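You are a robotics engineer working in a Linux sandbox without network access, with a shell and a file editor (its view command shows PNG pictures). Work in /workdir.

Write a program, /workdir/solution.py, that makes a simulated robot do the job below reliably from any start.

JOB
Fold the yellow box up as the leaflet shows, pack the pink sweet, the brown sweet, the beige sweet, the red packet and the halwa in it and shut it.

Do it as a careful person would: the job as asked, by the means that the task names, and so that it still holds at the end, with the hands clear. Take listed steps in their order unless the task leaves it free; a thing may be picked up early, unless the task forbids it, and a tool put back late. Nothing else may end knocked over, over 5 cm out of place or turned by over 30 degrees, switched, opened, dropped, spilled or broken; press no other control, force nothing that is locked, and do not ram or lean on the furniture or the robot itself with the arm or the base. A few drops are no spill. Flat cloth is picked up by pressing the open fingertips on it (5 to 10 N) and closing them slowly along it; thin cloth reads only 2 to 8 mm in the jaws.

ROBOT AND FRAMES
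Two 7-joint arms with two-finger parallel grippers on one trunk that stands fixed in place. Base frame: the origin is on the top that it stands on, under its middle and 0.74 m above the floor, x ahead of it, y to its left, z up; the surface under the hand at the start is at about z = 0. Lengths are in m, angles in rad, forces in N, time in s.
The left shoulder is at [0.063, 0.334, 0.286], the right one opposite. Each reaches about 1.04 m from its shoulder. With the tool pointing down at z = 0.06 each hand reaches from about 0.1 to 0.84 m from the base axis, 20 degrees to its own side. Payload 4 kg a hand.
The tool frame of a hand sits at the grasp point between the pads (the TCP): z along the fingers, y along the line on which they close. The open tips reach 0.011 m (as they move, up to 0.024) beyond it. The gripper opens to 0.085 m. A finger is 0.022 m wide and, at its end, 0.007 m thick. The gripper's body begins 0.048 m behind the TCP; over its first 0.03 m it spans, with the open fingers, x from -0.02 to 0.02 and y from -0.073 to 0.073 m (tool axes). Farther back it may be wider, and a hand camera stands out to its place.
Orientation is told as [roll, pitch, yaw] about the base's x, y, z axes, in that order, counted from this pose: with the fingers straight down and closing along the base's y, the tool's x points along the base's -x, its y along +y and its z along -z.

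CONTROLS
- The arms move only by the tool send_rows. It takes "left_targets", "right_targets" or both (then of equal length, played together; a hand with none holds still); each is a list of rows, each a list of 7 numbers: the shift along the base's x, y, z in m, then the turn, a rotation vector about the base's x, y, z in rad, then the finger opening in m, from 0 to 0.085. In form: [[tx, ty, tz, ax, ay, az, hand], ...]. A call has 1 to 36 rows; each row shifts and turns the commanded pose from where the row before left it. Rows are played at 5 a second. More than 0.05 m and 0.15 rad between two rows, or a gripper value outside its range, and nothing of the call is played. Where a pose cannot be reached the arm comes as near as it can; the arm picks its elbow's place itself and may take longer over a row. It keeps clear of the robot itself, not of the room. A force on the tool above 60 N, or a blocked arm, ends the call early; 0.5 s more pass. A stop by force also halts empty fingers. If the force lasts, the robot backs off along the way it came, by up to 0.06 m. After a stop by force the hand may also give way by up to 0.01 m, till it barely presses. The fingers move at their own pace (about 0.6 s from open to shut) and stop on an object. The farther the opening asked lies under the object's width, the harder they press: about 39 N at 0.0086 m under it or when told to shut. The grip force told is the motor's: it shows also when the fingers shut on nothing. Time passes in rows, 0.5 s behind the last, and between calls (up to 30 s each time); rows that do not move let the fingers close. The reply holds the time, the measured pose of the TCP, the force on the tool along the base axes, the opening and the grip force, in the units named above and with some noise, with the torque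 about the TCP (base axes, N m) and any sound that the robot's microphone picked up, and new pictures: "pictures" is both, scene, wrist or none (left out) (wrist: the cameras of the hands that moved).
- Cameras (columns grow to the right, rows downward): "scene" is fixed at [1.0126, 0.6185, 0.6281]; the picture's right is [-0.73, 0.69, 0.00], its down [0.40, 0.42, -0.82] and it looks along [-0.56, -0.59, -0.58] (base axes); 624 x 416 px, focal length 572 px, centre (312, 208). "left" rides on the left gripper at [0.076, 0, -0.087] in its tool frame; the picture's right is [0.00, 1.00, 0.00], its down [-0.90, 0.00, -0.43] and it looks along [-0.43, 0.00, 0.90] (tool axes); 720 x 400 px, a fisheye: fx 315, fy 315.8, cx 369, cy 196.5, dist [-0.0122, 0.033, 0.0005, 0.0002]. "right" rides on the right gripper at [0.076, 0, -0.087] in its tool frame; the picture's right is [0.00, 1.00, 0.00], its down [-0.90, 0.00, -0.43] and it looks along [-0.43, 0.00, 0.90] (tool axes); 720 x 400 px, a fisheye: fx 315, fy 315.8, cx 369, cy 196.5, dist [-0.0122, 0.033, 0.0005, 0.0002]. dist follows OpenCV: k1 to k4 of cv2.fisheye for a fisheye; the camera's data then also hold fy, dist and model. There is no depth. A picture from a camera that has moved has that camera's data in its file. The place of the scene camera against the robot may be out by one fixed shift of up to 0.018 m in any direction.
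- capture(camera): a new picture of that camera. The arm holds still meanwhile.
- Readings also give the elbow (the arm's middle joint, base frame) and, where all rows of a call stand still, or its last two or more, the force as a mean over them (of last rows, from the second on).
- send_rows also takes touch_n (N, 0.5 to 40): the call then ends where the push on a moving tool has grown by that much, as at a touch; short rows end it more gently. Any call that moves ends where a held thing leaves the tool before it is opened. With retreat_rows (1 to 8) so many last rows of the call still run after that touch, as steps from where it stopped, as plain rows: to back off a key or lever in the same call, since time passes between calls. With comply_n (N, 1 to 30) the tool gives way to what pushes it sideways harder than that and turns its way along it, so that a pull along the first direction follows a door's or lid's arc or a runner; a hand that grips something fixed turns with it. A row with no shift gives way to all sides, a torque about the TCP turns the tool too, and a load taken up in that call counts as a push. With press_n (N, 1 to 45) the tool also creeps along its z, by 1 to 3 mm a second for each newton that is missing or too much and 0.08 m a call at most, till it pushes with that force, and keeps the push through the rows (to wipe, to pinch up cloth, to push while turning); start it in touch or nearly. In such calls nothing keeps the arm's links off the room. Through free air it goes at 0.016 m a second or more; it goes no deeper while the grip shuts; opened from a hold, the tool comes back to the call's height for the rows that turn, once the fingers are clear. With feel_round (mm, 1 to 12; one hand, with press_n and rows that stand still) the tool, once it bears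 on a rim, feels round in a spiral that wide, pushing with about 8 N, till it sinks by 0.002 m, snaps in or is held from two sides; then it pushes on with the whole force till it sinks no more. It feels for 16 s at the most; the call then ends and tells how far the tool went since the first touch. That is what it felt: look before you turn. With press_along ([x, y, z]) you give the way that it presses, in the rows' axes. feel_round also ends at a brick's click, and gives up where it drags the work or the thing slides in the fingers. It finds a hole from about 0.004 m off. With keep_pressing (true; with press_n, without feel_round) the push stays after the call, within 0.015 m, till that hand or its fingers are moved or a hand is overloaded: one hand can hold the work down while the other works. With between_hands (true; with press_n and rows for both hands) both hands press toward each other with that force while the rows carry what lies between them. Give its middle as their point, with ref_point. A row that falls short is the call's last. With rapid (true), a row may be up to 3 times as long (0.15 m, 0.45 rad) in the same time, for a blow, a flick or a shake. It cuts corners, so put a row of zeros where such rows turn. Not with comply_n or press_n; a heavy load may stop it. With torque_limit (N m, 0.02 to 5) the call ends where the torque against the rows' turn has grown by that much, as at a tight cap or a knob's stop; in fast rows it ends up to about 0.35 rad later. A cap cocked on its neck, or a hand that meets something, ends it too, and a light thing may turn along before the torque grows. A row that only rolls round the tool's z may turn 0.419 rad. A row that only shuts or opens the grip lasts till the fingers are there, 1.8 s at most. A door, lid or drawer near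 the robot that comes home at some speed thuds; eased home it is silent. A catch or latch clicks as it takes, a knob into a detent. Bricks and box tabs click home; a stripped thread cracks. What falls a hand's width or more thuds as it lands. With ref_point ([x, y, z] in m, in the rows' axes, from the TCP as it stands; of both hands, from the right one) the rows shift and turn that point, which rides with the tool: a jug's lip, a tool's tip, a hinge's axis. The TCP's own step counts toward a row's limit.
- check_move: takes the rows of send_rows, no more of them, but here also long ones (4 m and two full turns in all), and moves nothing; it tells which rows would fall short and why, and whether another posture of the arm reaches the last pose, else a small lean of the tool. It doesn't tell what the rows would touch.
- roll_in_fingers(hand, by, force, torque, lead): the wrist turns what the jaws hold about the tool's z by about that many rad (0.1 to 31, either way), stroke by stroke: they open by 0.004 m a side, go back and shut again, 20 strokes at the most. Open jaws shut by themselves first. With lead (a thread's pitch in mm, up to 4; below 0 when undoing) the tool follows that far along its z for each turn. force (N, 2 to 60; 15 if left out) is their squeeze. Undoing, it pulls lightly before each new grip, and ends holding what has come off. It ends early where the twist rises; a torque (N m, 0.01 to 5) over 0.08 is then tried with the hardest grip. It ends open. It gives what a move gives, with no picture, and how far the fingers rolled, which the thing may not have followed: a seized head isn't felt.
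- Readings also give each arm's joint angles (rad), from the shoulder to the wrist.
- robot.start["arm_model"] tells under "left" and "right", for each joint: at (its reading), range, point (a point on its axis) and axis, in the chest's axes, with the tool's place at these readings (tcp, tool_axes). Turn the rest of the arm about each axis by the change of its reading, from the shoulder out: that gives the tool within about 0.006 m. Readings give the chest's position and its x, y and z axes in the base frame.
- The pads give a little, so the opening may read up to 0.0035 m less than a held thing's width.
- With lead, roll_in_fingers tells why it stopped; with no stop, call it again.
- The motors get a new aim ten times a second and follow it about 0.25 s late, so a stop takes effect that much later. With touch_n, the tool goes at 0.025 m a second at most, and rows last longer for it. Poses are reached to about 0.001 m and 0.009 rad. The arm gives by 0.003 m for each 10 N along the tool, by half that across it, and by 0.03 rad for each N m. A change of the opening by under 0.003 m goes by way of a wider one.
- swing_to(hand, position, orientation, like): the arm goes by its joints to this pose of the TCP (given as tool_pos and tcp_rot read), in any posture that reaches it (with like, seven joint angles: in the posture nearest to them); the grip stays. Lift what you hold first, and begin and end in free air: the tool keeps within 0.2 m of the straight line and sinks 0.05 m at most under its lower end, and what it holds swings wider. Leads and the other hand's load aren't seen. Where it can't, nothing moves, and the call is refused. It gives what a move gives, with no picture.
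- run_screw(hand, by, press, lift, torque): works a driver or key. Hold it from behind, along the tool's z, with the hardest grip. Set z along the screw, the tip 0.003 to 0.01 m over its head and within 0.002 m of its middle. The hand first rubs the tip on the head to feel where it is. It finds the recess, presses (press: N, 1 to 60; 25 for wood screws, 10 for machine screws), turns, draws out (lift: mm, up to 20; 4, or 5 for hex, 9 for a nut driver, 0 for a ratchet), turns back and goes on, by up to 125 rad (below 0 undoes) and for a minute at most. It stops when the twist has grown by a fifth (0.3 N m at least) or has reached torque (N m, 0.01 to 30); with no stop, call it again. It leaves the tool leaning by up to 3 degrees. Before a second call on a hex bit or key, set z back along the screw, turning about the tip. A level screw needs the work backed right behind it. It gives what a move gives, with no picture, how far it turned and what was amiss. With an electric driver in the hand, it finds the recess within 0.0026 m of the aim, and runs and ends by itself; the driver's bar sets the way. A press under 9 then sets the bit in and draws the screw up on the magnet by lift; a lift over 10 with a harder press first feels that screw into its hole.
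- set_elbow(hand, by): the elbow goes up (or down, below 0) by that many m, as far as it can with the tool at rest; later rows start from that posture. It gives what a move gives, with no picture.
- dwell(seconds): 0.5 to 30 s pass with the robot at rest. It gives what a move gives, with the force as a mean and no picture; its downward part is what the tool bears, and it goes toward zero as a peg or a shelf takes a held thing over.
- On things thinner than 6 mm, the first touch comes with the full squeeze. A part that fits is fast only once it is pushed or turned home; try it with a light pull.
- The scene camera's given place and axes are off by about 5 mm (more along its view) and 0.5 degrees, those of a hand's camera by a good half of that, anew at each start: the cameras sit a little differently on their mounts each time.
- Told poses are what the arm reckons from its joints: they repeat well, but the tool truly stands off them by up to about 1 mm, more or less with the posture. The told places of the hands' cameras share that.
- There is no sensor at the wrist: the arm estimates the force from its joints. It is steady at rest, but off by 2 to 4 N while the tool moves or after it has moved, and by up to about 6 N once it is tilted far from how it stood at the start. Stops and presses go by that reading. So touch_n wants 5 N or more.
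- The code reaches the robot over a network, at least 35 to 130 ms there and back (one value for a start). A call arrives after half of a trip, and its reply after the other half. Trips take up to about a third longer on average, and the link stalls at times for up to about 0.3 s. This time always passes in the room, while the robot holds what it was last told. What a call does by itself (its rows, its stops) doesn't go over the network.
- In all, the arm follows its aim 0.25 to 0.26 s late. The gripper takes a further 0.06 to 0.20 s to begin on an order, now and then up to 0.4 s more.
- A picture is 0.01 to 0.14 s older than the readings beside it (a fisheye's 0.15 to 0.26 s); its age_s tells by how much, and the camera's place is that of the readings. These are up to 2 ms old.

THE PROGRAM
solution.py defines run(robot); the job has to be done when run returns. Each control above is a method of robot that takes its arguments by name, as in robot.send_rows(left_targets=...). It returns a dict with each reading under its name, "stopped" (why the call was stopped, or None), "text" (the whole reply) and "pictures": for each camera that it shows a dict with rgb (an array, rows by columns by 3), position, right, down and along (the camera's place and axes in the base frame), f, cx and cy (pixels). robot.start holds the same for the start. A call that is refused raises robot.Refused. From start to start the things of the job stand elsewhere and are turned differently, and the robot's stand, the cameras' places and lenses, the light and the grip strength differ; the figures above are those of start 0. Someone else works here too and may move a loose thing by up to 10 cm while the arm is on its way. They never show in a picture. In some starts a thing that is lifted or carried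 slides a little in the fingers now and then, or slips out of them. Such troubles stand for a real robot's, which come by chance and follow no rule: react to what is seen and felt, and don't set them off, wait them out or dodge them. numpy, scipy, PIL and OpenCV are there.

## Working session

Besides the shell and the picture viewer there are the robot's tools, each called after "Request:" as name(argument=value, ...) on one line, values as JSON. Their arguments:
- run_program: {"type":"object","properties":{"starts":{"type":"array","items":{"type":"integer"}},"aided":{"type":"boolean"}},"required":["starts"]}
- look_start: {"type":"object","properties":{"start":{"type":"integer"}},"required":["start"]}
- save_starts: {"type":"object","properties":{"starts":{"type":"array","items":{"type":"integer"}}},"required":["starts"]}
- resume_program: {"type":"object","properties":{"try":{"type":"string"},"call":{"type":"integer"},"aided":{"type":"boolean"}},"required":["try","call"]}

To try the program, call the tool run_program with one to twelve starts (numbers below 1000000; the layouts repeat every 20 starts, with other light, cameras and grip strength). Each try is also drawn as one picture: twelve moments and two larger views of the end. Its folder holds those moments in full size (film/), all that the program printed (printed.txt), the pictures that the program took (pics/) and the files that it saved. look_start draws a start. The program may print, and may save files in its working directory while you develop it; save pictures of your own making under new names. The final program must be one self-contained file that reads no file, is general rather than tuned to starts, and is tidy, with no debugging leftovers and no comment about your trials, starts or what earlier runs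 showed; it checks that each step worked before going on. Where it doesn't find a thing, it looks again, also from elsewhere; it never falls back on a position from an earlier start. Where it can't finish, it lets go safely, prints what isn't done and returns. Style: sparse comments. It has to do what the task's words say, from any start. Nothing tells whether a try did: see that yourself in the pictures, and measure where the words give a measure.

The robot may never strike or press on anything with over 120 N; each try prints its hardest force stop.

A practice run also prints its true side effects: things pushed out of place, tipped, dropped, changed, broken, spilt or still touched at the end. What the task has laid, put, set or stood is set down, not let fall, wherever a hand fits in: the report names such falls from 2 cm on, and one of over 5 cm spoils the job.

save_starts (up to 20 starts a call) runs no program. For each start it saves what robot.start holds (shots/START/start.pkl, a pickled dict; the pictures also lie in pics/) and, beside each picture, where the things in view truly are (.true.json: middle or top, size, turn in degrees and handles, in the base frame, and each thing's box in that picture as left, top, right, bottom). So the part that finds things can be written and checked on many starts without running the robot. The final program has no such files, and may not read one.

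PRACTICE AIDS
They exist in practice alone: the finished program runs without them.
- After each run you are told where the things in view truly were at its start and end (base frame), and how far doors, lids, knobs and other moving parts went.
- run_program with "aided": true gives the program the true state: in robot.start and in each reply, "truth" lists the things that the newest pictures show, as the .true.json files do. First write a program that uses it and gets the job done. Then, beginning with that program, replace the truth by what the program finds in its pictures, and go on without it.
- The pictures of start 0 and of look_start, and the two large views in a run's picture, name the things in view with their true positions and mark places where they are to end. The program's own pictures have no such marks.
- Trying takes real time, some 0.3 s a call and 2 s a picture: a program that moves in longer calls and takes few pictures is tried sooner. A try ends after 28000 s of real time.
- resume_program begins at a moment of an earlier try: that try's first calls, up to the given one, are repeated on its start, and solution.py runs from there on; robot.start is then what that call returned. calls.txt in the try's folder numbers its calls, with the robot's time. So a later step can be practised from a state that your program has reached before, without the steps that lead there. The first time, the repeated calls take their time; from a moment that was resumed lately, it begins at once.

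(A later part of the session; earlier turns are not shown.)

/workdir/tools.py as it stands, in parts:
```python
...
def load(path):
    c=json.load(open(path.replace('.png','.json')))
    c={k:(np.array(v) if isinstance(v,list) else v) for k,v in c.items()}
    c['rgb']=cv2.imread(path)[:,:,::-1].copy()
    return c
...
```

View /workdir/v/a.png

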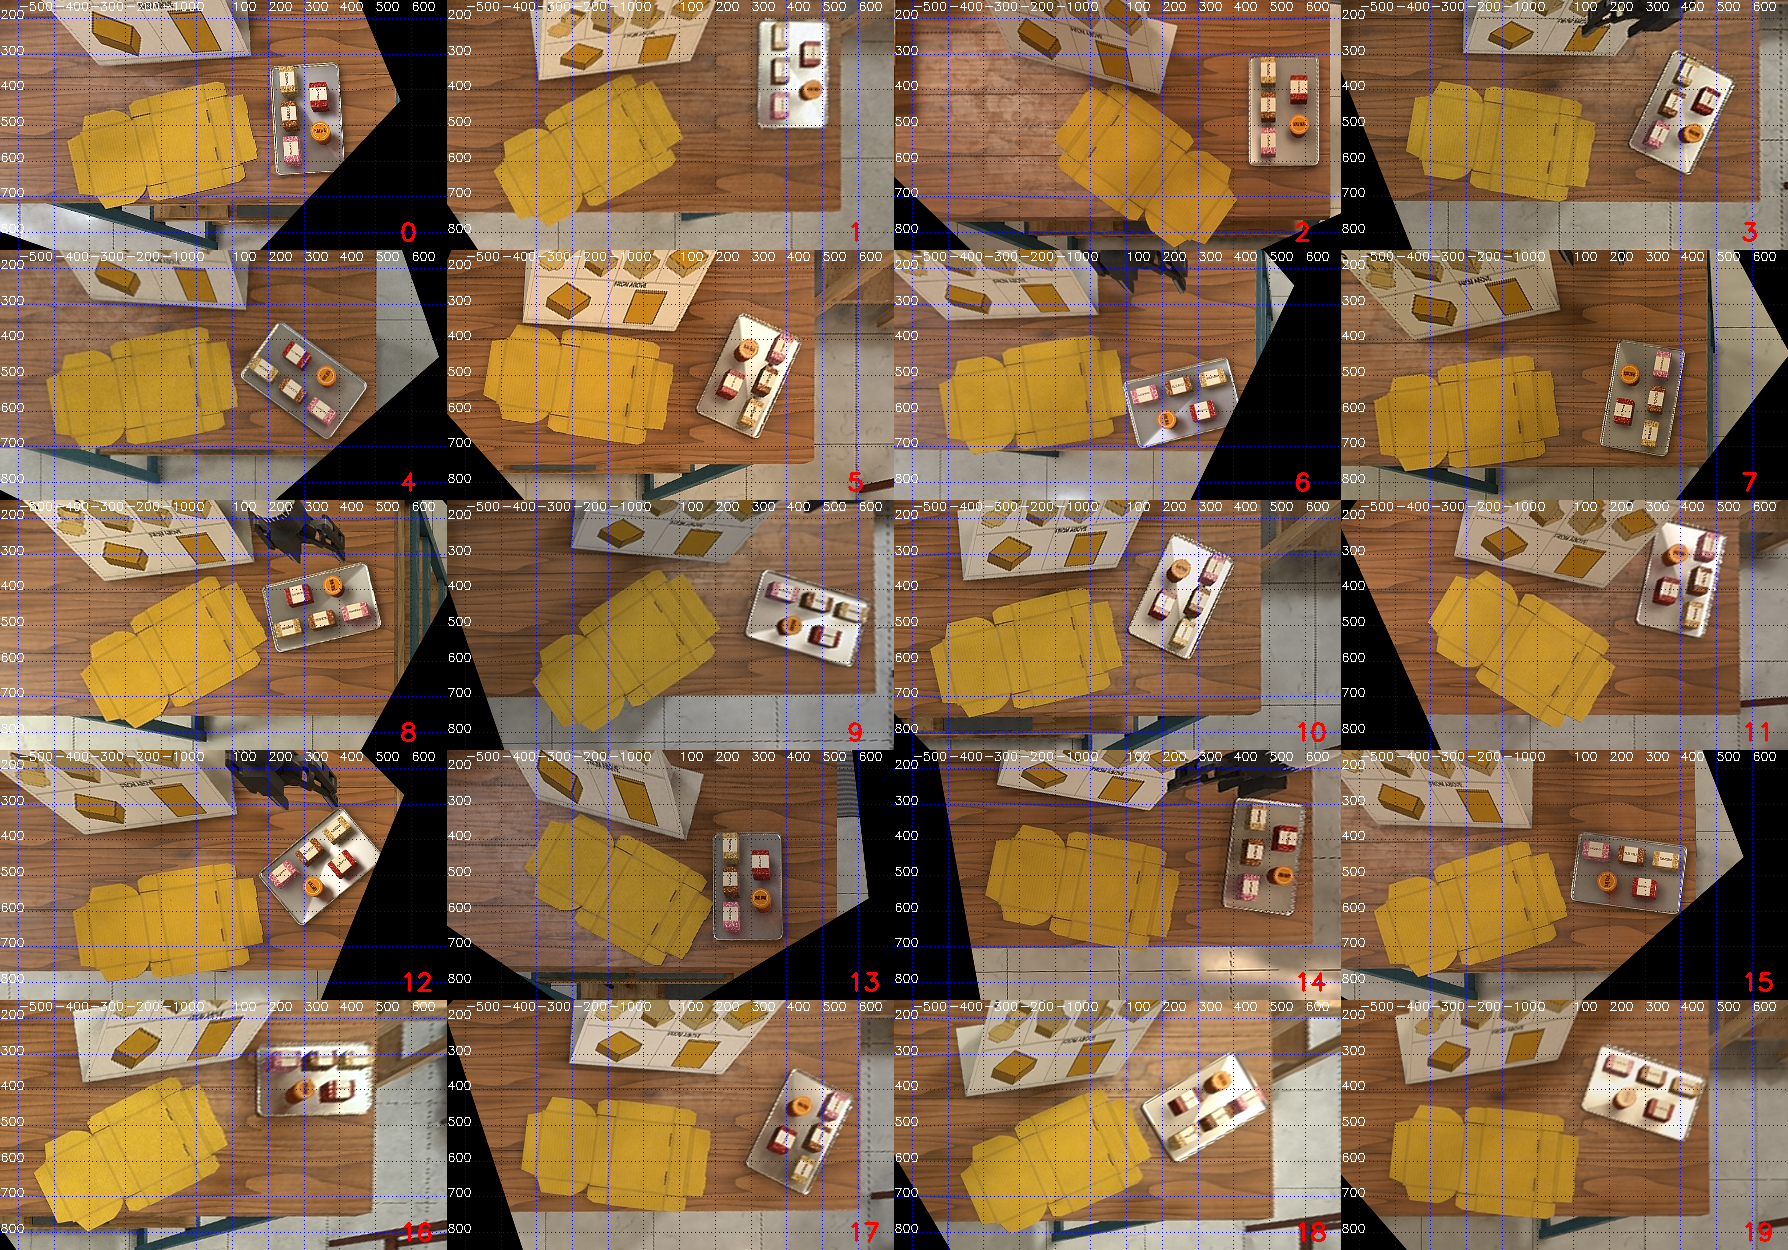

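```bash
cd /workdir; python3 -c "
import pickle
for i in range(20):
    d=pickle.load(open(f'shots/{i}/start.pkl','rb'))
    print(i,[round(a,1) for a in d['left_joint angles']],d['left_tcp_rot'][2],[round(a,1) for a in d['right_joint angles']],d['right_tcp_rot'][2],d['chest position'][2], d['arm_model']['left']['point'][1], d['pictures']['left']['f'],d['pictures']['scene']['f'])
"
```

```text
0 [0.6, 0.5, 1.2, 1.6, -0.4, 1.4, -2.5] 0.0 [0.9, 0.5, -0.0, 1.5, 0.0, 1.2, 2.3] -0.002 0.2859 [0.063, 0.3345, 0.0] 315.0 571.5
1 [0.1, 0.2, 0.5, 1.8, -0.1, 1.2, -2.7] -0.001 [0.9, 0.4, 0.1, 1.3, -0.0, 1.5, 2.3] 0.0 0.2858 [0.0603, 0.3354, 0.0] 315.0 336.2
2 [0.3, 0.2, 0.9, 1.7, -0.2, 1.3, -2.5] 0.0 [0.9, 0.5, 0.1, 1.2, -0.0, 1.5, 2.2] 0.0 0.286 [0.0617, 0.3351, 0.0] 315.0 496.7
3 [-0.3, 0.5, 0.5, 1.4, -0.2, 1.3, -2.4] -0.001 [0.7, 0.4, -0.1, 1.6, 0.0, 1.2, 2.3] 0.0 0.2857 [0.0585, 0.3352, 0.0] 315.0 372.0
4 [0.2, 0.2, 0.5, 1.7, -0.1, 1.2, -2.7] 0.0 [0.7, 0.3, -0.1, 1.4, 0.0, 1.4, 2.4] 0.0 0.2857 [0.0608, 0.3353, 0.0] 315.0 511.6
5 [-0.9, 0.6, -1.6, 1.6, 0.6, 1.5, 2.4] 0.0 [0.7, 0.3, -0.1, 1.5, 0.0, 1.4, 2.4] 0.0 0.2858 [0.0558, 0.3333, 0.0] 315.0 457.1
6 [-0.8, 0.4, -1.2, 1.7, 0.4, 1.3, 2.7] 0.0 [0.6, 0.3, -0.1, 1.5, 0.0, 1.4, 2.4] 0.002 0.2859 [0.0561, 0.3337, 0.0] 315.0 471.1
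7 [-0.7, 0.6, -1.4, 1.6, 0.6, 1.5, 2.4] 0.002 [0.6, 0.3, -0.2, 1.5, 0.0, 1.4, 2.4] 0.0 0.2858 [0.0565, 0.3341, 0.0] 315.0 442.6
8 [0.1, 0.5, 0.7, 1.5, -0.3, 1.3, -2.5] 0.0 [0.9, 0.4, 0.0, 1.3, 0.0, 1.5, 2.3] 0.0 0.2859 [0.0606, 0.3353, 0.0] 315.0 571.5
9 [0.2, 0.4, 0.8, 1.4, -0.3, 1.4, -2.5] 0.0 [0.9, 0.4, 0.1, 1.3, -0.0, 1.4, 2.3] 0.0 0.2858 [0.0613, 0.3352, 0.0] 315.0 347.9
10 [0.5, 0.5, 1.0, 1.3, -0.4, 1.5, -2.7] 0.0 [0.8, 0.3, 0.0, 1.4, -0.0, 1.4, 2.4] -0.002 0.2858 [0.0626, 0.3347, 0.0] 315.0 559.3
11 [-0.1, 0.5, 0.6, 1.4, -0.3, 1.3, -2.4] 0.0 [0.9, 0.5, 0.0, 1.2, -0.0, 1.4, 2.3] 0.0 0.2858 [0.0594, 0.3353, 0.0] 315.0 400.5
12 [0.1, 0.4, 0.6, 1.7, -0.2, 1.2, -2.6] 0.0 [0.9, 0.4, 0.0, 1.2, -0.0, 1.5, 2.3] 0.0 0.2859 [0.0605, 0.3353, 0.0] 315.0 548.8
13 [0.1, 0.3, 0.6, 1.6, -0.2, 1.2, -2.6] 0.0 [0.8, 0.4, -0.0, 1.5, 0.0, 1.2, 2.3] 0.002 0.2858 [0.0605, 0.3353, 0.0] 315.0 562.3
14 [-0.3, 0.3, 0.4, 1.5, -0.1, 1.4, -2.4] -0.004 [0.9, 0.4, 0.1, 1.3, -0.0, 1.4, 2.3] -0.002 0.286 [0.0583, 0.3351, 0.0] 315.0 369.2
15 [2.2, -0.8, 1.2, 1.6, 0.8, 1.8, 2.2] 0.002 [0.4, 0.4, -0.3, 1.3, 0.1, 1.5, 2.5] 0.0 0.2858 [0.0643, 0.3268, 0.0] 315.0 571.5
16 [2.0, -0.8, 1.2, 1.8, 0.7, 1.7, 2.4] -0.002 [0.4, 0.2, -0.3, 1.5, 0.1, 1.4, 2.4] 0.0 0.2859 [0.065, 0.328, 0.0] 315.0 387.6
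17 [-0.3, 0.5, 0.5, 1.5, -0.2, 1.2, -2.3] 0.0 [0.8, 0.4, -0.0, 1.4, 0.0, 1.4, 2.3] 0.0 0.2858 [0.0584, 0.3351, 0.0] 315.0 376.3
18 [0.5, 0.4, 1.2, 1.5, -0.4, 1.5, -2.5] 0.0 [0.7, 0.3, -0.1, 1.5, 0.0, 1.3, 2.3] -0.002 0.2856 [0.0628, 0.3346, 0.0] 315.0 382.5
19 [0.5, 0.6, 1.2, 1.4, -0.6, 1.5, -2.4] 0.0 [0.8, 0.4, 0.0, 1.3, -0.0, 1.5, 2.3] -0.002 0.2858 [0.0625, 0.3348, 0.0] 315.0 396.9
```

```bash
cd /workdir; cat > core.py <<'EOF'
import numpy as np
from scipy.spatial.transform import Rotation

rad, deg = np.radians, np.degrees
X, Y, Z = np.eye(3)
DOWN = np.diag([-1.0, 1.0, -1.0])
HANDS = ('left', 'right')
TIP = 0.0238
YAW_MID = rad(-145)


def turn(vec):
    return Rotation.from_rotvec(vec).as_matrix()


def rotvec(matrix):
    return Rotation.from_matrix(matrix).as_rotvec()


def wrap(angle, mid=0.0):
    return (angle - mid + np.pi) % (2 * np.pi) - np.pi + mid


def unit(v):
    return np.asarray(v, float) / np.linalg.norm(v)


def attitude(yaw, lean_x=0.0, lean_y=0.0):
    """Tool axes for a yaw and a lean of the wrist toward +x and +y, in degrees."""
    return turn(rad([-lean_y, lean_x, 0])) @ turn(Z * rad(yaw)) @ DOWN


def split(axes):
    """Tilt (a rotation vector) and yaw of the tool, the yaw within the wrist's range."""
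    side = np.cross(-Z, axes[:, 2])
    tilt = side / max(np.linalg.norm(side), 1e-9) * np.arccos(np.clip(-axes[2, 2], -1, 1))
    flat = turn(-tilt) @ axes
    return tilt, wrap(np.arctan2(-flat[0, 1], flat[1, 1]), YAW_MID)


def tip_length(opening):
    return np.interp(opening, [0, 0.02, 0.04, 0.06, 0.085], [TIP, 0.0234, 0.0216, 0.0182, 0.011])


class Pose:
    def __init__(self, pos, axes, opening):
        self.pos, self.axes, self.opening = np.array(pos, float), axes, float(opening)

    def shifted(self, by):
        return Pose(self.pos + by, self.axes, self.opening)

    def opened(self, opening):
        return Pose(self.pos, self.axes, opening)

    def at_height(self, z):
        return Pose([self.pos[0], self.pos[1], z], self.axes, self.opening)

    def tip(self, x=0.0, y=0.0):
        return self.pos + self.axes @ [x, y, tip_length(self.opening)]


def between(a, b, step=0.04, swing=0.13):
    (tilt_a, yaw_a), (tilt_b, yaw_b) = split(a.axes), split(b.axes)
    angle = np.hypot(np.linalg.norm(tilt_b - tilt_a), yaw_b - yaw_a)
    n = int(max(1, np.ceil(np.linalg.norm(b.pos - a.pos) / step), np.ceil(angle / swing)))
    while True:
        poses = [Pose(a.pos + t * (b.pos - a.pos),
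                      turn(tilt_a + t * (tilt_b - tilt_a)) @ turn(Z * (yaw_a + t * (yaw_b - yaw_a))) @ DOWN,
                      a.opening + t * (b.opening - a.opening)) for t in np.arange(1, n + 1) / n]
        if all(np.linalg.norm(rotvec(q.axes @ p.axes.T)) < 0.148 for p, q in zip([a] + poses, poses)):
            return poses
        n += 1


class Arms:
    def __init__(self, robot):
        self.robot, self.reply, self.aim, self.sounds = robot, robot.start, {}, []
        for hand in HANDS:
            self.aim[hand] = self.pose(hand)

    def pose(self, hand):
        axes = Rotation.from_euler('xyz', self.reply[hand + '_tcp_rot']).as_matrix() @ DOWN
        return Pose(self.reply[hand + '_tool_pos'], axes, np.clip(self.width(hand), 0, 0.085))

    def width(self, hand):
        return self.reply[hand + '_grip_width']

    def force(self, hand):
        return np.array(self.reply[hand + '_force'])

    def resync(self, hand):
        self.aim[hand] = self.pose(hand).opened(self.aim[hand].opening)

    def path(self, hand, poses, step=0.04):
        rows, last = [], self.aim[hand]
        for pose in poses:
            rows += between(last, pose, step)
            last = pose
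        return rows

    def move(self, step=0.04, left=None, right=None, **options):
        """Takes each hand through its poses; gives the reason if the motion was stopped."""
        paths = {h: self.path(h, p, step) for h, p in zip(HANDS, (left, right)) if p}
        count = max(map(len, paths.values()))
        for first in range(0, count, 36):
            targets = {}
            for hand, poses in paths.items():
                rows = targets[hand + '_targets'] = []
                for i in range(first, min(count, first + 36)):
                    a, b = self.aim[hand], poses[min(i, len(poses) - 1)]
                    rows.append([*map(float, b.pos - a.pos), *map(float, rotvec(b.axes @ a.axes.T)), b.opening])
                    self.aim[hand] = b
            self.reply = self.robot.send_rows(**targets, **options)
            trace(self, paths, options)
            if self.reply['stopped'] or 'press_n' in options:
                for hand in paths:
                    self.resync(hand)
            if self.reply['stopped']:
                return self.reply['stopped']

    def go(self, hand, *poses, **options):
        return self.move(**{hand: poses}, **options)

    def press(self, hand, newtons, along, poses=None, **options):
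        return self.go(hand, *(poses or [self.aim[hand]] * 4), press_n=newtons,
                       press_along=list(map(float, along)), **options)

    def swing(self, hand, pose, like):
        angles = Rotation.from_matrix(pose.axes @ DOWN).as_euler('xyz')
        self.reply = self.robot.swing_to(hand=hand, position=list(map(float, pose.pos)),
                                         orientation=list(map(float, angles)), like=like)
        self.resync(hand)


class Frame:
    """Where the box is: x toward the far side, y toward the front wall, origin under the floor's middle."""

    def __init__(self, x, y, yaw):
        self.origin, self.yaw = np.array([x, y, 0.0]), yaw
        self.axes = turn(Z * yaw)

    def world(self, point):
        return self.origin + np.asarray(point, float) @ self.axes.T

    def local(self, point):
        return (np.asarray(point, float) - self.origin) @ self.axes

    def tool(self, point, axes, opening=0.0, x=0.0, y=0.0):
        """The pose that brings the fingertips, or a corner (x, y) of them, to a point of the box."""
        axes = self.axes @ axes
        return Pose(self.world(point) - axes @ [x, y, tip_length(opening)], axes, opening)
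EOF
cat > dev.py <<'EOF'
import time, sys, re
LOG=open('log.txt','w'); T0=time.time()
np.set_printoptions(precision=4,suppress=True,linewidth=200)
def log(*a):
    print(*a,file=LOG); LOG.flush()
VERB=[True]; CUR={}
def trace(arms,paths,options):
    r=arms.reply; s=''
    for h in paths:
        m=arms.pose(h); a=arms.aim[h]; B=CUR.get('box') or Frame(0,0,0)
        s+=' %s tip%s e%.0f/%.0f F%s w%.1f'%(h[0],(B.local(m.tip())*1000).round().astype(int),np.linalg.norm(m.pos-a.pos)*1000,deg(np.linalg.norm(rotvec(m.axes@a.axes.T))),(arms.force(h)@B.axes).round().astype(int),arms.width(h)*1000)
    extra=[l for l in r['text'].split('\n') if not re.match(r'(left_|right_|chest|clock|left joints allow|right joints allow)',l)]
    log('  %.1f%s'%(r['clock'],s),' | '.join(e[:150] for e in extra).replace('the force on the tool changed by as much as was asked; the commanded pose now lies on the row\'s line, as far along as th','TOUCH'))
TRUTH={}
def truth(robot,tag,cams=('scene',)):
    seen={}
    for cam in cams:
        o=robot.capture(camera=cam)
        for t in o.get('truth',[]): TRUTH[t['name']]=t; seen[t['name']]=t
    b=TRUTH['yellow box']
    ab=lambda n:''.join(w[0] for w in n[11:].split()) if n[11:]!='lid' else 'lid'
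    log('#',tag,'t=%.0f'%o['clock'],b['centre'],b['yaw'],b['tilt'],' '.join('%s=%.0f'%(ab(n),t['now']) for n,t in sorted(seen.items()) if 'now' in t))
    return true_frame()
def true_frame():
    b=TRUTH['yellow box']; yaw=rad(b['yaw']+180); c=np.array(b['centre'])
    if 'yellow box inside' in TRUTH and b['size'][2]>0.01: pass
    CUR['box']=Frame(c[0],c[1],wrap(yaw)); return CUR['box']
def joints(arms):
    log('   q',arms.reply['left_joint angles'],arms.reply['right_joint angles'])
def layout(robot):
    b=[t for t in robot.start['truth'] if t['name']=='yellow box'][0]
    return int(np.argmin(np.linalg.norm(np.array(LAYOUTS)-b['centre'][:2],axis=1)))
EOF
python3 - <<'EOF'
import json
L=[]
for i in range(20):
    for t in json.load(open(f'shots/{i}/pics/000_scene.true.json'))['things']:
        if t['name']=='yellow box': L.append(t['centre'][:2])
open('dev.py','a').write(f'LAYOUTS={L}\n')
EOF
cat > exp.py <<'EOF'
HX,HY,H,HZ=0.0965,0.0815,0.048,0.0015
def hold(arms,hand,box,point,axes,force=40,also=None):
    low=box.tool([*point,0.003],axes)
    drop=min(low.tip(x,y)[2] for x in(-.011,.011) for y in(-.007,.007))-0.003
    low=low.shifted(-Z*drop)
    arms.move(**{hand:[arms.aim[hand].at_height(max(arms.aim[hand].pos[2],0.11)),low.shifted(Z*0.08),low.shifted(Z*0.012),low.shifted(Z*0.001)]},**(also or {}))
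    arms.press(hand,force,-Z,keep_pressing=True)
def lift_edge(arms,hand,box,hinge,out,radius,axes,force,top):
    hinge,out=np.array(hinge),np.array(out)
    cx=-0.011*np.sign(axes[:,0]@out)
    at=lambda r,a:box.tool(hinge+r*(out*np.cos(rad(a))+Z*np.sin(rad(a)))-Z*HZ,axes,x=cx)
    start=at(radius+0.008,0)
    arms.go(hand,arms.aim[hand].at_height(max(arms.aim[hand].pos[2],0.09)),start.shifted(Z*0.065),start.shifted(Z*0.012),start.shifted(Z*0.003))
    if arms.go(hand,start.shifted(-Z*0.002),step=0.002,touch_n=5): arms.go(hand,arms.aim[hand].shifted(Z*0.0002))
    o=box.axes@out
    arms.go(hand,arms.aim[hand].shifted(-o*0.016),step=0.002,touch_n=5)
    arms.press(hand,force,-o,[arms.aim[hand]]*2)
    for a0,a1 in ((0,top*0.4),(top*0.4,top)):
        base=arms.aim[hand]
        poses=[base.shifted(at(radius,a).pos-at(radius,a0).pos) for a in np.linspace(a0,a1,7)[1:]]
        m=rad((a0+a1)/2)
        arms.press(hand,force,-o*np.cos(m)-Z*np.sin(m),poses)
    truth(arms.robot,'lifted')
    arms.go(hand,arms.aim[hand].shifted(o*0.008+Z*0.004),at(radius+0.01,0).at_height(arms.aim[hand].pos[2]))
def sweep(arms,hand,box,hinge,out,radius,axes,a0,a1,below):
    hinge,out=np.array(hinge),np.array(out)
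    cx=-0.011*np.sign(axes[:,0]@out)
    poses=[box.tool(hinge+out*(radius+0.008)+Z*max(0.001,radius*np.sin(rad(a0))-0.025),axes,x=cx)]
    for a in np.arange(a0,min(a1,90)+1,10):
        poses.append(box.tool(hinge+out*(radius*np.cos(rad(a))+0.0015)+Z*max(0.001,radius*np.sin(rad(a))-below),axes,x=cx))
    arms.go(hand,*poses)
def raise_side(arms,box,s,overs):
    robot=arms.robot
    axes=attitude(-180)
    lift_edge(arms,'right',box,[s*HX,-0.03,HZ],s*X,H,axes,14,45)
    box=truth(robot,'released')
    sweep(arms,'right',box,[s*HX,-0.03,HZ],s*X,H,axes,10,90,0.016)
    truth(robot,'at 90')
    for over in overs:
        a=rad(over); r=0.036
        arms.go('right',box.tool([s*(HX+r*np.cos(a)+0.0015*np.sin(a)),-0.03,HZ+r*np.sin(a)-0.0015*np.cos(a)],axes,x=-0.011*s),step=0.006)
        truth(robot,'over %d'%over)
        arms.go('right',box.tool([s*(HX+0.03),-0.03,0.036],axes,x=-0.011*s),step=0.01)
        box=truth(robot,'rest')
    return box
def fold_ear(arms,hand,box,sx,sy,over,axes):
    hinge=np.array([sx*HX,0.079 if sy>0 else -0.078,0.022])
    poses=[]
    for a in [-15,*np.arange(0,over,12),over,over-25,over-50]:
        along=sy*Y*np.cos(rad(a))-sx*X*np.sin(rad(a)); normal=sx*X*np.cos(rad(a))+sy*Y*np.sin(rad(a))
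        reach=abs(normal@axes[:,0])*0.011+abs(normal@axes[:,1])*0.008
        poses.append(box.tool(hinge+along*0.038+normal*(reach+0.0015),axes))
    arms.go(hand,arms.aim[hand].at_height(0.095),poses[0].at_height(0.095),*poses[:-2])
    truth(arms.robot,'ear over %d'%over)
    arms.go(hand,*poses[-2:],poses[-1].at_height(0.095))
    return truth(arms.robot,'ear rest')
def run(robot):
    arms=Arms(robot); V={3:0,17:1,14:2}[layout(robot)]
    box=truth(robot,'start')
    arms.swing('left',Pose([0.5,0.25,0.25],attitude(-90),0),[0.2,0.5,0,1.5,0,1.2,-1.2])
    arms.go('right',Pose([0.55,-0.15,0.2],attitude(-180),0)); joints(arms)
    hold(arms,'left',box,(0,0.05),attitude(-90,0,30)); joints(arms)
    box=raise_side(arms,box,1,[[92,105,118],[118],[112]][V]); joints(arms)
    box=raise_side(arms,box,-1,[[118],[115],[121]][V]); joints(arms)
    arms.go('right',arms.aim['right'].at_height(0.1),box.tool([-0.11,-0.12,0.08],attitude(-270)))
    box=fold_ear(arms,'right',box,-1,-1,[118,110,125][V],attitude(-270))
    box=fold_ear(arms,'right',box,1,-1,[118,110,125][V],attitude(-270))
    arms.go('left',arms.aim['left'].shifted(Z*0.005),box.tool([0,0.12,0.08],attitude(-90)))
    hold(arms,'right',box,(0,-0.04),attitude(-270,0,-30)); joints(arms)
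    box=fold_ear(arms,'left',box,-1,1,[112,105,118][V],attitude(-90))
    box=fold_ear(arms,'left',box,1,1,[112,105,118][V],attitude(-90))
    axes=attitude(-90)
    lift_edge(arms,'left',box,[0,HY,HZ],Y,0.1015,axes,8,45)
    box=truth(robot,'released',('scene','left'))
    sweep(arms,'left',box,[0,HY,HZ],Y,0.1015,axes,10,90,0.016)
    truth(robot,'front up',('scene','right'))
    arms.go('left',box.tool([0,0.17,0.08],axes))
    truth(robot,'front rest',('scene','right')); joints(arms)
    log(time.time()-T0)
EOF
cat core.py dev.py exp.py > solution.py
```

```text
(no output)
```

Request:
run_program(starts=[3,17], aided=true)

```text
start 3: the program crashed; ended at 0 s after 1 calls; force stops 0; side effects: none; picture: runs/006_start3/film.png
truly, at the start (base frame, m): yellow box middle [0.54, -0.046, 0.002], turned 171.0 degrees; sweet middle [0.517, 0.307, 0.014], turned 154.0 degrees; yellow box inside top [0.54, -0.047, 0.003], turned 171.0 degrees; sweet middle [0.432, 0.348, 0.014], turned 154.0 degrees; sweet middle [0.347, 0.39, 0.013], turned 154.0 degrees; red packet middle [0.426, 0.443, 0.014], turned 154.0 degrees; halwa middle [0.516, 0.399, 0.015], turned 64.0 degrees; sweet box leaflet middle [0.196, -0.007, 0.133], turned 89.0 degrees; yellow box right side middle [0.421, -0.026, 0.002], turned to 0.0 degrees (shut 90.0, open 0.0); yellow box right front ear middle [0.439, 0.08, 0.002], turned to -0.0 degrees (shut 90.0, open 0.0); yellow box right back ear middle [0.404, -0.13, 0.002], turned to 0.0 degrees (shut 90.0, open 0.0); yellow box front wall middle [0.558, 0.059, 0.002], turned to -0.0 degrees (shut 90.0, open 0.0); yellow box back wall middle [0.523, -0.15, 0.002], turned to -0.0 degrees (shut 90.0, open 0.0); yellow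 box wall top middle [0.562, 0.086, 0.002], turned to -0.0 degrees (shut 90.0, open 0.0); yellow box right lid wing middle [0.397, -0.234, 0.002], turned to 0.0 degrees (shut 90.0, open 0.0); sweet tray middle [0.453, 0.385, 0.005], turned 64.0 degrees
truly, at the end (base frame, m): yellow box middle [0.54, -0.046, 0.002], turned 171.0 degrees; sweet middle [0.517, 0.307, 0.014], turned 154.0 degrees; yellow box inside top [0.54, -0.047, 0.003], turned 171.0 degrees; sweet middle [0.432, 0.348, 0.014], turned 154.0 degrees; sweet middle [0.347, 0.39, 0.013], turned 154.0 degrees; red packet middle [0.426, 0.443, 0.014], turned 154.0 degrees; halwa middle [0.516, 0.399, 0.015], turned 64.0 degrees; sweet box leaflet middle [0.196, -0.007, 0.133], turned 89.0 degrees; yellow box right side middle [0.421, -0.026, 0.002], turned to 0.0 degrees (shut 90.0, open 0.0); yellow box right front ear middle [0.439, 0.08, 0.002], turned to -0.0 degrees (shut 90.0, open 0.0); yellow box right back ear middle [0.404, -0.13, 0.002], turned to 0.0 degrees (shut 90.0, open 0.0); yellow box front wall middle [0.558, 0.059, 0.002], turned to -0.0 degrees (shut 90.0, open 0.0); yellow box back wall middle [0.523, -0.15, 0.002], turned to -0.0 degrees (shut 90.0, open 0.0); yellow box wall top middle [0.562, 0.086, 0.002], turned to -0.0 degrees (shut 90.0, open 0.0); yellow box right lid wing middle [0.397, -0.234, 0.002], turned to 0.0 degrees (shut 90.0, open 0.0); sweet tray middle [0.453, 0.385, 0.005], turned 64.0 degrees
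truly, parts that move: yellow box right side turns from 90 (shut) to 0 (open) degrees: 0 at the start, 0 to 0 on the way, 0 at the end; yellow box right front ear turns from 90 (shut) to 0 (open) degrees: -0 at the start, -0 to -0 on the way, -0 at the end; yellow box right back ear turns from 90 (shut) to 0 (open) degrees: 0 at the start, 0 to 0 on the way, 0 at the end; yellow box front wall turns from 90 (shut) to 0 (open) degrees: -0 at the start, -0 to -0 on the way, -0 at the end; yellow box back wall turns from 90 (shut) to 0 (open) degrees: -0 at the start, -0 to -0 on the way, -0 at the end; yellow box wall top turns from 90 (shut) to 0 (open) degrees: -0 at the start, -0 to -0 on the way, -0 at the end; yellow box right lid wing turns from 90 (shut) to 0 (open) degrees: 0 at the start, 0 to 0 on the way, 0 at the end
Traceback (most recent call last):
  File "solution.py", line 243, in run
    box=truth(robot,'start')
  File "solution.py", line 173, in truth
    log('#',tag,'t=%.0f'%o['clock'],b['centre'],b['yaw'],b['tilt'],' '.join('%s=%.0f'%(ab(n),t['now']) for n,t in sorted(seen.items()) if 'now' in t))
                         ~^^^^^^^^^
KeyError: 'clock'

start 17: the program crashed; ended at 0 s after 1 calls; force stops 0; side effects: none; picture: runs/006_start17/film.png
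truly, at the start (base frame, m): yellow box middle [0.597, -0.001, 0.002], turned 173.0 degrees; sweet middle [0.47, 0.512, 0.014], turned -27.0 degrees; yellow box inside top [0.597, -0.003, 0.003], turned 173.0 degrees; sweet middle [0.555, 0.469, 0.014], turned -27.0 degrees; sweet middle [0.64, 0.426, 0.013], turned -27.0 degrees; red packet middle [0.56, 0.375, 0.014], turned -27.0 degrees; halwa middle [0.47, 0.42, 0.015], turned -117.0 degrees; sweet box leaflet middle [0.263, 0.019, 0.133], turned 86.0 degrees; sweet tray middle [0.533, 0.433, 0.005], turned -117.0 degrees; yellow box right side middle [0.478, 0.014, 0.002], turned to 0.0 degrees (shut 90.0, open 0.0); yellow box right back ear middle [0.465, -0.091, 0.002], turned to 0.0 degrees (shut 90.0, open 0.0); yellow box right front ear middle [0.491, 0.12, 0.002], turned to -0.0 degrees (shut 90.0, open 0.0); yellow box right lid wing middle [0.462, -0.195, 0.002], turned to 0.0 degrees (shut 90.0, open 0.0); yellow box back wall middle [0.584, -0.106, 0.002], turned to -0.0 degrees (shut 90.0, open 0.0); yellow box front wall middle [0.61, 0.104, 0.002], turned to -0.0 degrees (shut 90.0, open 0.0); yellow box wall top middle [0.614, 0.131, 0.002], turned to -0.0 degrees (shut 90.0, open 0.0)
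truly, at the end (base frame, m): yellow box middle [0.597, -0.001, 0.002], turned 173.0 degrees; sweet middle [0.47, 0.512, 0.014], turned -27.0 degrees; yellow box inside top [0.597, -0.003, 0.003], turned 173.0 degrees; sweet middle [0.555, 0.469, 0.014], turned -27.0 degrees; sweet middle [0.64, 0.426, 0.013], turned -27.0 degrees; red packet middle [0.56, 0.375, 0.014], turned -27.0 degrees; halwa middle [0.47, 0.42, 0.015], turned -117.0 degrees; sweet box leaflet middle [0.263, 0.019, 0.133], turned 86.0 degrees; sweet tray middle [0.533, 0.433, 0.005], turned -117.0 degrees; yellow box right side middle [0.478, 0.014, 0.002], turned to 0.0 degrees (shut 90.0, open 0.0); yellow box right back ear middle [0.465, -0.091, 0.002], turned to 0.0 degrees (shut 90.0, open 0.0); yellow box right front ear middle [0.491, 0.12, 0.002], turned to -0.0 degrees (shut 90.0, open 0.0); yellow box right lid wing middle [0.462, -0.195, 0.002], turned to 0.0 degrees (shut 90.0, open 0.0); yellow box back wall middle [0.584, -0.106, 0.002], turned to -0.0 degrees (shut 90.0, open 0.0); yellow box front wall middle [0.61, 0.104, 0.002], turned to -0.0 degrees (shut 90.0, open 0.0); yellow box wall top middle [0.614, 0.131, 0.002], turned to -0.0 degrees (shut 90.0, open 0.0)
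truly, parts that move: yellow box right side turns from 90 (shut) to 0 (open) degrees: 0 at the start, 0 to 0 on the way, 0 at the end; yellow box right back ear turns from 90 (shut) to 0 (open) degrees: 0 at the start, 0 to 0 on the way, 0 at the end; yellow box right front ear turns from 90 (shut) to 0 (open) degrees: -0 at the start, -0 to -0 on the way, -0 at the end; yellow box right lid wing turns from 90 (shut) to 0 (open) degrees: 0 at the start, 0 to 0 on the way, 0 at the end; yellow box back wall turns from 90 (shut) to 0 (open) degrees: -0 at the start, -0 to -0 on the way, -0 at the end; yellow box front wall turns from 90 (shut) to 0 (open) degrees: -0 at the start, -0 to -0 on the way, -0 at the end; yellow box wall top turns from 90 (shut) to 0 (open) degrees: -0 at the start, -0 to -0 on the way, -0 at the end
Traceback (most recent call last):
  File "solution.py", line 243, in run
    box=truth(robot,'start')
  File "solution.py", line 173, in truth
    log('#',tag,'t=%.0f'%o['clock'],b['centre'],b['yaw'],b['tilt'],' '.join('%s=%.0f'%(ab(n),t['now']) for n,t in sorted(seen.items()) if 'now' in t))
                         ~^^^^^^^^^
KeyError: 'clock'
```

```bash
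cd /workdir; cat runs/006_start3/log.txt | cut -c1-220; grep "^#" runs/006_start17/log.txt | sed -E 's/ [a-z]*=-?0\b//g'
```

```text
(no output)
```

```bash
cd /workdir; sed -i "s/'t=%.0f'%o\['clock'\],//" dev.py
cat > mock.py <<'EOF'
import sys, pickle, json, numpy as np, runpy, os
from scipy.spatial.transform import Rotation as R
class Refused(Exception): pass
class Mock:
    Refused=Refused
    def __init__(s,n):
        s.start=pickle.load(open(f'/workdir/shots/{n}/start.pkl','rb'))
        s.start['truth']=sum([json.load(open(f'/workdir/shots/{n}/pics/000_{c}.true.json'))['things'] for c in ('scene',)],[])
        s.st=dict(s.start); s.t=0; s.calls=0; s.pics=0; s.track=[]
    def reply(s,stop=None):
        s.calls+=1; s.st['clock']=s.t; s.st['stopped']=stop; s.st['text']=''; s.st['pictures']={}; return dict(s.st)
    def send_rows(s,left_targets=None,right_targets=None,**k):
        if left_targets and right_targets: assert len(left_targets)==len(right_targets)
        n=len(left_targets or right_targets); assert 1<=n<=36
        for i in range(n):
            for h,rows in (('left',left_targets),('right',right_targets)):
                if not rows: continue
                r=rows[i]; json.dumps(r)
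                assert np.linalg.norm(r[:3])<=0.05 and np.linalg.norm(r[3:6])<=0.15 and 0<=r[6]<=0.085,r
                s.st[h+'_tool_pos']=list(np.add(s.st[h+'_tool_pos'],r[:3]))
                s.st[h+'_tcp_rot']=list((R.from_rotvec(r[3:6])*R.from_euler('xyz',s.st[h+'_tcp_rot'])).as_euler('xyz'))
                s.st[h+'_grip_width']=r[6]
            s.track.append((s.calls,{h:(s.st[h+'_tool_pos'],s.st[h+'_tcp_rot'],s.st[h+'_grip_width']) for h in('left','right')}))
        json.dumps(k); s.t+=0.2*n+0.6
        return s.reply('the force on the tool changed' if 'touch_n' in k else None)
    def swing_to(s,hand,position,orientation,like=None):
        s.st[hand+'_tool_pos']=position; s.st[hand+'_tcp_rot']=orientation; s.t+=4; return s.reply()
    def dwell(s,seconds): s.t+=seconds; return s.reply()
    def set_elbow(s,hand,by): return s.reply()
    def check_move(s,**k): return {'text':''}
    def capture(s,camera):
        s.pics+=1; return {'pictures':{camera:s.start['pictures'][camera]},'truth':s.start['truth'],'text':'','stopped':None}
if __name__=='__main__':
    os.makedirs('/tmp/m',exist_ok=True); os.chdir('/tmp/m')
    m=Mock(int(sys.argv[1])); runpy.run_path('/workdir/solution.py')['run'](m); print('ok: t=%.0f calls=%d pics=%d'%(m.t,m.calls,m.pics))
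    pickle.dump(m.track,open('/tmp/m/track.pkl','wb'))
EOF
cat core.py dev.py exp.py > solution.py; python3 mock.py 3
```

```text
ok: t=103 calls=52 pics=30
```

Request:
run_program(starts=[3,17], aided=true)

```text
start 3: the program ran to its end; ended at 100 s after 81 calls; force stops 0; side effects: sweet box is still touched; picture: runs/007_start3/film.png
truly, at the start (base frame, m): yellow box middle [0.54, -0.046, 0.002], turned 171.0 degrees; sweet middle [0.517, 0.307, 0.014], turned 154.0 degrees; yellow box inside top [0.54, -0.047, 0.003], turned 171.0 degrees; sweet middle [0.432, 0.348, 0.014], turned 154.0 degrees; sweet middle [0.347, 0.39, 0.013], turned 154.0 degrees; red packet middle [0.426, 0.443, 0.014], turned 154.0 degrees; halwa middle [0.516, 0.399, 0.015], turned 64.0 degrees; sweet box leaflet middle [0.196, -0.007, 0.133], turned 89.0 degrees; yellow box right side middle [0.421, -0.026, 0.002], turned to 0.0 degrees (shut 90.0, open 0.0); yellow box right front ear middle [0.439, 0.08, 0.002], turned to -0.0 degrees (shut 90.0, open 0.0); yellow box right back ear middle [0.404, -0.13, 0.002], turned to 0.0 degrees (shut 90.0, open 0.0); yellow box front wall middle [0.558, 0.059, 0.002], turned to -0.0 degrees (shut 90.0, open 0.0); yellow box back wall middle [0.523, -0.15, 0.002], turned to -0.0 degrees (shut 90.0, open 0.0); yellow box wall top middle [0.562, 0.086, 0.002], turned to -0.0 degrees (shut 90.0, open 0.0); yellow box right lid wing middle [0.397, -0.234, 0.002], turned to 0.0 degrees (shut 90.0, open 0.0); sweet tray middle [0.453, 0.385, 0.005], turned 64.0 degrees
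truly, at the end (base frame, m): yellow box middle [0.552, -0.033, 0.001], turned 174.0 degrees; sweet middle [0.517, 0.307, 0.014], turned 154.0 degrees; yellow box inside top [0.552, -0.035, 0.003], turned 174.0 degrees; sweet middle [0.432, 0.348, 0.014], turned 154.0 degrees; sweet middle [0.347, 0.39, 0.013], turned 154.0 degrees; red packet middle [0.426, 0.443, 0.014], turned 154.0 degrees; halwa middle [0.516, 0.399, 0.015], turned 64.0 degrees; yellow box back wall middle [0.541, -0.138, 0.002], turned to 0.4 degrees (shut 90.0, open 0.0); yellow box inner wall middle [0.57, 0.126, 0.006], turned to -1.2 degrees (shut 90.0, open 0.0); yellow box wall top middle [0.567, 0.099, 0.004], turned to 2.6 degrees (shut 90.0, open 0.0); yellow box front wall middle [0.564, 0.072, 0.003], turned to 2.9 degrees (shut 90.0, open 0.0); yellow box left back ear middle [0.658, -0.151, 0.012], turned to 1.3 degrees (shut 90.0, open 0.0); yellow box right back ear middle [0.421, -0.124, 0.002], turned to 0.7 degrees (shut 90.0, open 0.0); yellow box left side middle [0.67, -0.046, 0.011], turned to 24.5 degrees (shut 90.0, open 0.0); yellow box lid middle [0.529, -0.238, 0.002], turned to -0.4 degrees (shut 90.0, open 0.0); yellow box right side middle [0.432, -0.02, 0.002], turned to 0.4 degrees (shut 90.0, open 0.0)
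truly, parts that move: yellow box right side turns from 90 (shut) to 0 (open) degrees: 0 at the start, 0 to 11.5 on the way, 0.4 at the end; yellow box right front ear turns from 90 (shut) to 0 (open) degrees: -0 at the start, -0 to -0 on the way, -0 at the end; yellow box right back ear turns from 90 (shut) to 0 (open) degrees: 0 at the start, 0 to 0.7 on the way, 0.7 at the end; yellow box front wall turns from 90 (shut) to 0 (open) degrees: -0 at the start, -0 to 9.8 on the way, 2.9 at the end; yellow box back wall turns from 90 (shut) to 0 (open) degrees: -0 at the start, -0 to 0.4 on the way, 0.4 at the end; yellow box wall top turns from 90 (shut) to 0 (open) degrees: -0 at the start, -0 to 7.7 on the way, 2.6 at the end; yellow box right lid wing turns from 90 (shut) to 0 (open) degrees: 0 at the start, 0 to 0 on the way, 0 at the end; yellow box inner wall turns from 90 (shut) to 0 (open) degrees: -0 at the start, -1.5 to 6.8 on the way, -1.2 at the end

start 17: the program ran to its end; ended at 104 s after 73 calls; force stops 0; side effects: sweet box is still touched; picture: runs/007_start17/film.png
truly, at the start (base frame, m): yellow box middle [0.597, -0.001, 0.002], turned 173.0 degrees; sweet middle [0.47, 0.512, 0.014], turned -27.0 degrees; yellow box inside top [0.597, -0.003, 0.003], turned 173.0 degrees; sweet middle [0.555, 0.469, 0.014], turned -27.0 degrees; sweet middle [0.64, 0.426, 0.013], turned -27.0 degrees; red packet middle [0.56, 0.375, 0.014], turned -27.0 degrees; halwa middle [0.47, 0.42, 0.015], turned -117.0 degrees; sweet box leaflet middle [0.263, 0.019, 0.133], turned 86.0 degrees; sweet tray middle [0.533, 0.433, 0.005], turned -117.0 degrees; yellow box right side middle [0.478, 0.014, 0.002], turned to 0.0 degrees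 (shut 90.0, open 0.0); yellow box right back ear middle [0.465, -0.091, 0.002], turned to 0.0 degrees (shut 90.0, open 0.0); yellow box right front ear middle [0.491, 0.12, 0.002], turned to -0.0 degrees (shut 90.0, open 0.0); yellow box right lid wing middle [0.462, -0.195, 0.002], turned to 0.0 degrees (shut 90.0, open 0.0); yellow box back wall middle [0.584, -0.106, 0.002], turned to -0.0 degrees (shut 90.0, open 0.0); yellow box front wall middle [0.61, 0.104, 0.002], turned to -0.0 degrees (shut 90.0, open 0.0); yellow box wall top middle [0.614, 0.131, 0.002], turned to -0.0 degrees (shut 90.0, open 0.0)
truly, at the end (base frame, m): yellow box middle [0.604, 0.011, 0.001], turned 173.0 degrees; sweet middle [0.47, 0.512, 0.014], turned -27.0 degrees; yellow box inside top [0.603, 0.009, 0.003], turned 173.0 degrees; sweet middle [0.555, 0.469, 0.014], turned -27.0 degrees; sweet middle [0.64, 0.426, 0.013], turned -27.0 degrees; red packet middle [0.56, 0.375, 0.014], turned -27.0 degrees; halwa middle [0.47, 0.42, 0.015], turned -117.0 degrees; yellow box back wall middle [0.591, -0.094, 0.002], turned to 0.4 degrees (shut 90.0, open 0.0); yellow box inner wall middle [0.622, 0.17, 0.007], turned to -1.0 degrees (shut 90.0, open 0.0); yellow box wall top middle [0.619, 0.143, 0.006], turned to -0.7 degrees (shut 90.0, open 0.0); yellow box front wall middle [0.616, 0.116, 0.003], turned to 4.5 degrees (shut 90.0, open 0.0); yellow box left back ear middle [0.711, -0.107, 0.002], turned to 0.5 degrees (shut 90.0, open 0.0); yellow box right back ear middle [0.472, -0.079, 0.002], turned to 0.8 degrees (shut 90.0, open 0.0); yellow box left side middle [0.723, -0.003, 0.002], turned to 0.1 degrees (shut 90.0, open 0.0); yellow box right side middle [0.484, 0.025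, 0.002], turned to 0.2 degrees (shut 90.0, open 0.0); yellow box lid middle [0.58, -0.194, 0.002], turned to -0.4 degrees (shut 90.0, open 0.0)
truly, parts that move: yellow box right side turns from 90 (shut) to 0 (open) degrees: 0 at the start, 0 to 0.8 on the way, 0.2 at the end; yellow box right back ear turns from 90 (shut) to 0 (open) degrees: 0 at the start, 0 to 0.8 on the way, 0.8 at the end; yellow box right front ear turns from 90 (shut) to 0 (open) degrees: -0 at the start, -0 to -0 on the way, -0 at the end; yellow box right lid wing turns from 90 (shut) to 0 (open) degrees: 0 at the start, 0 to 0 on the way, 0 at the end; yellow box back wall turns from 90 (shut) to 0 (open) degrees: -0 at the start, -0 to 0.4 on the way, 0.4 at the end; yellow box front wall turns from 90 (shut) to 0 (open) degrees: -0 at the start, -0 to 9.3 on the way, 4.5 at the end; yellow box wall top turns from 90 (shut) to 0 (open) degrees: -0 at the start, -1.3 to 8.4 on the way, -0.7 at the end; yellow box inner wall turns from 90 (shut) to 0 (open) degrees: 0 at the start, -1.5 to 7.5 on the way, -1 at the end
```

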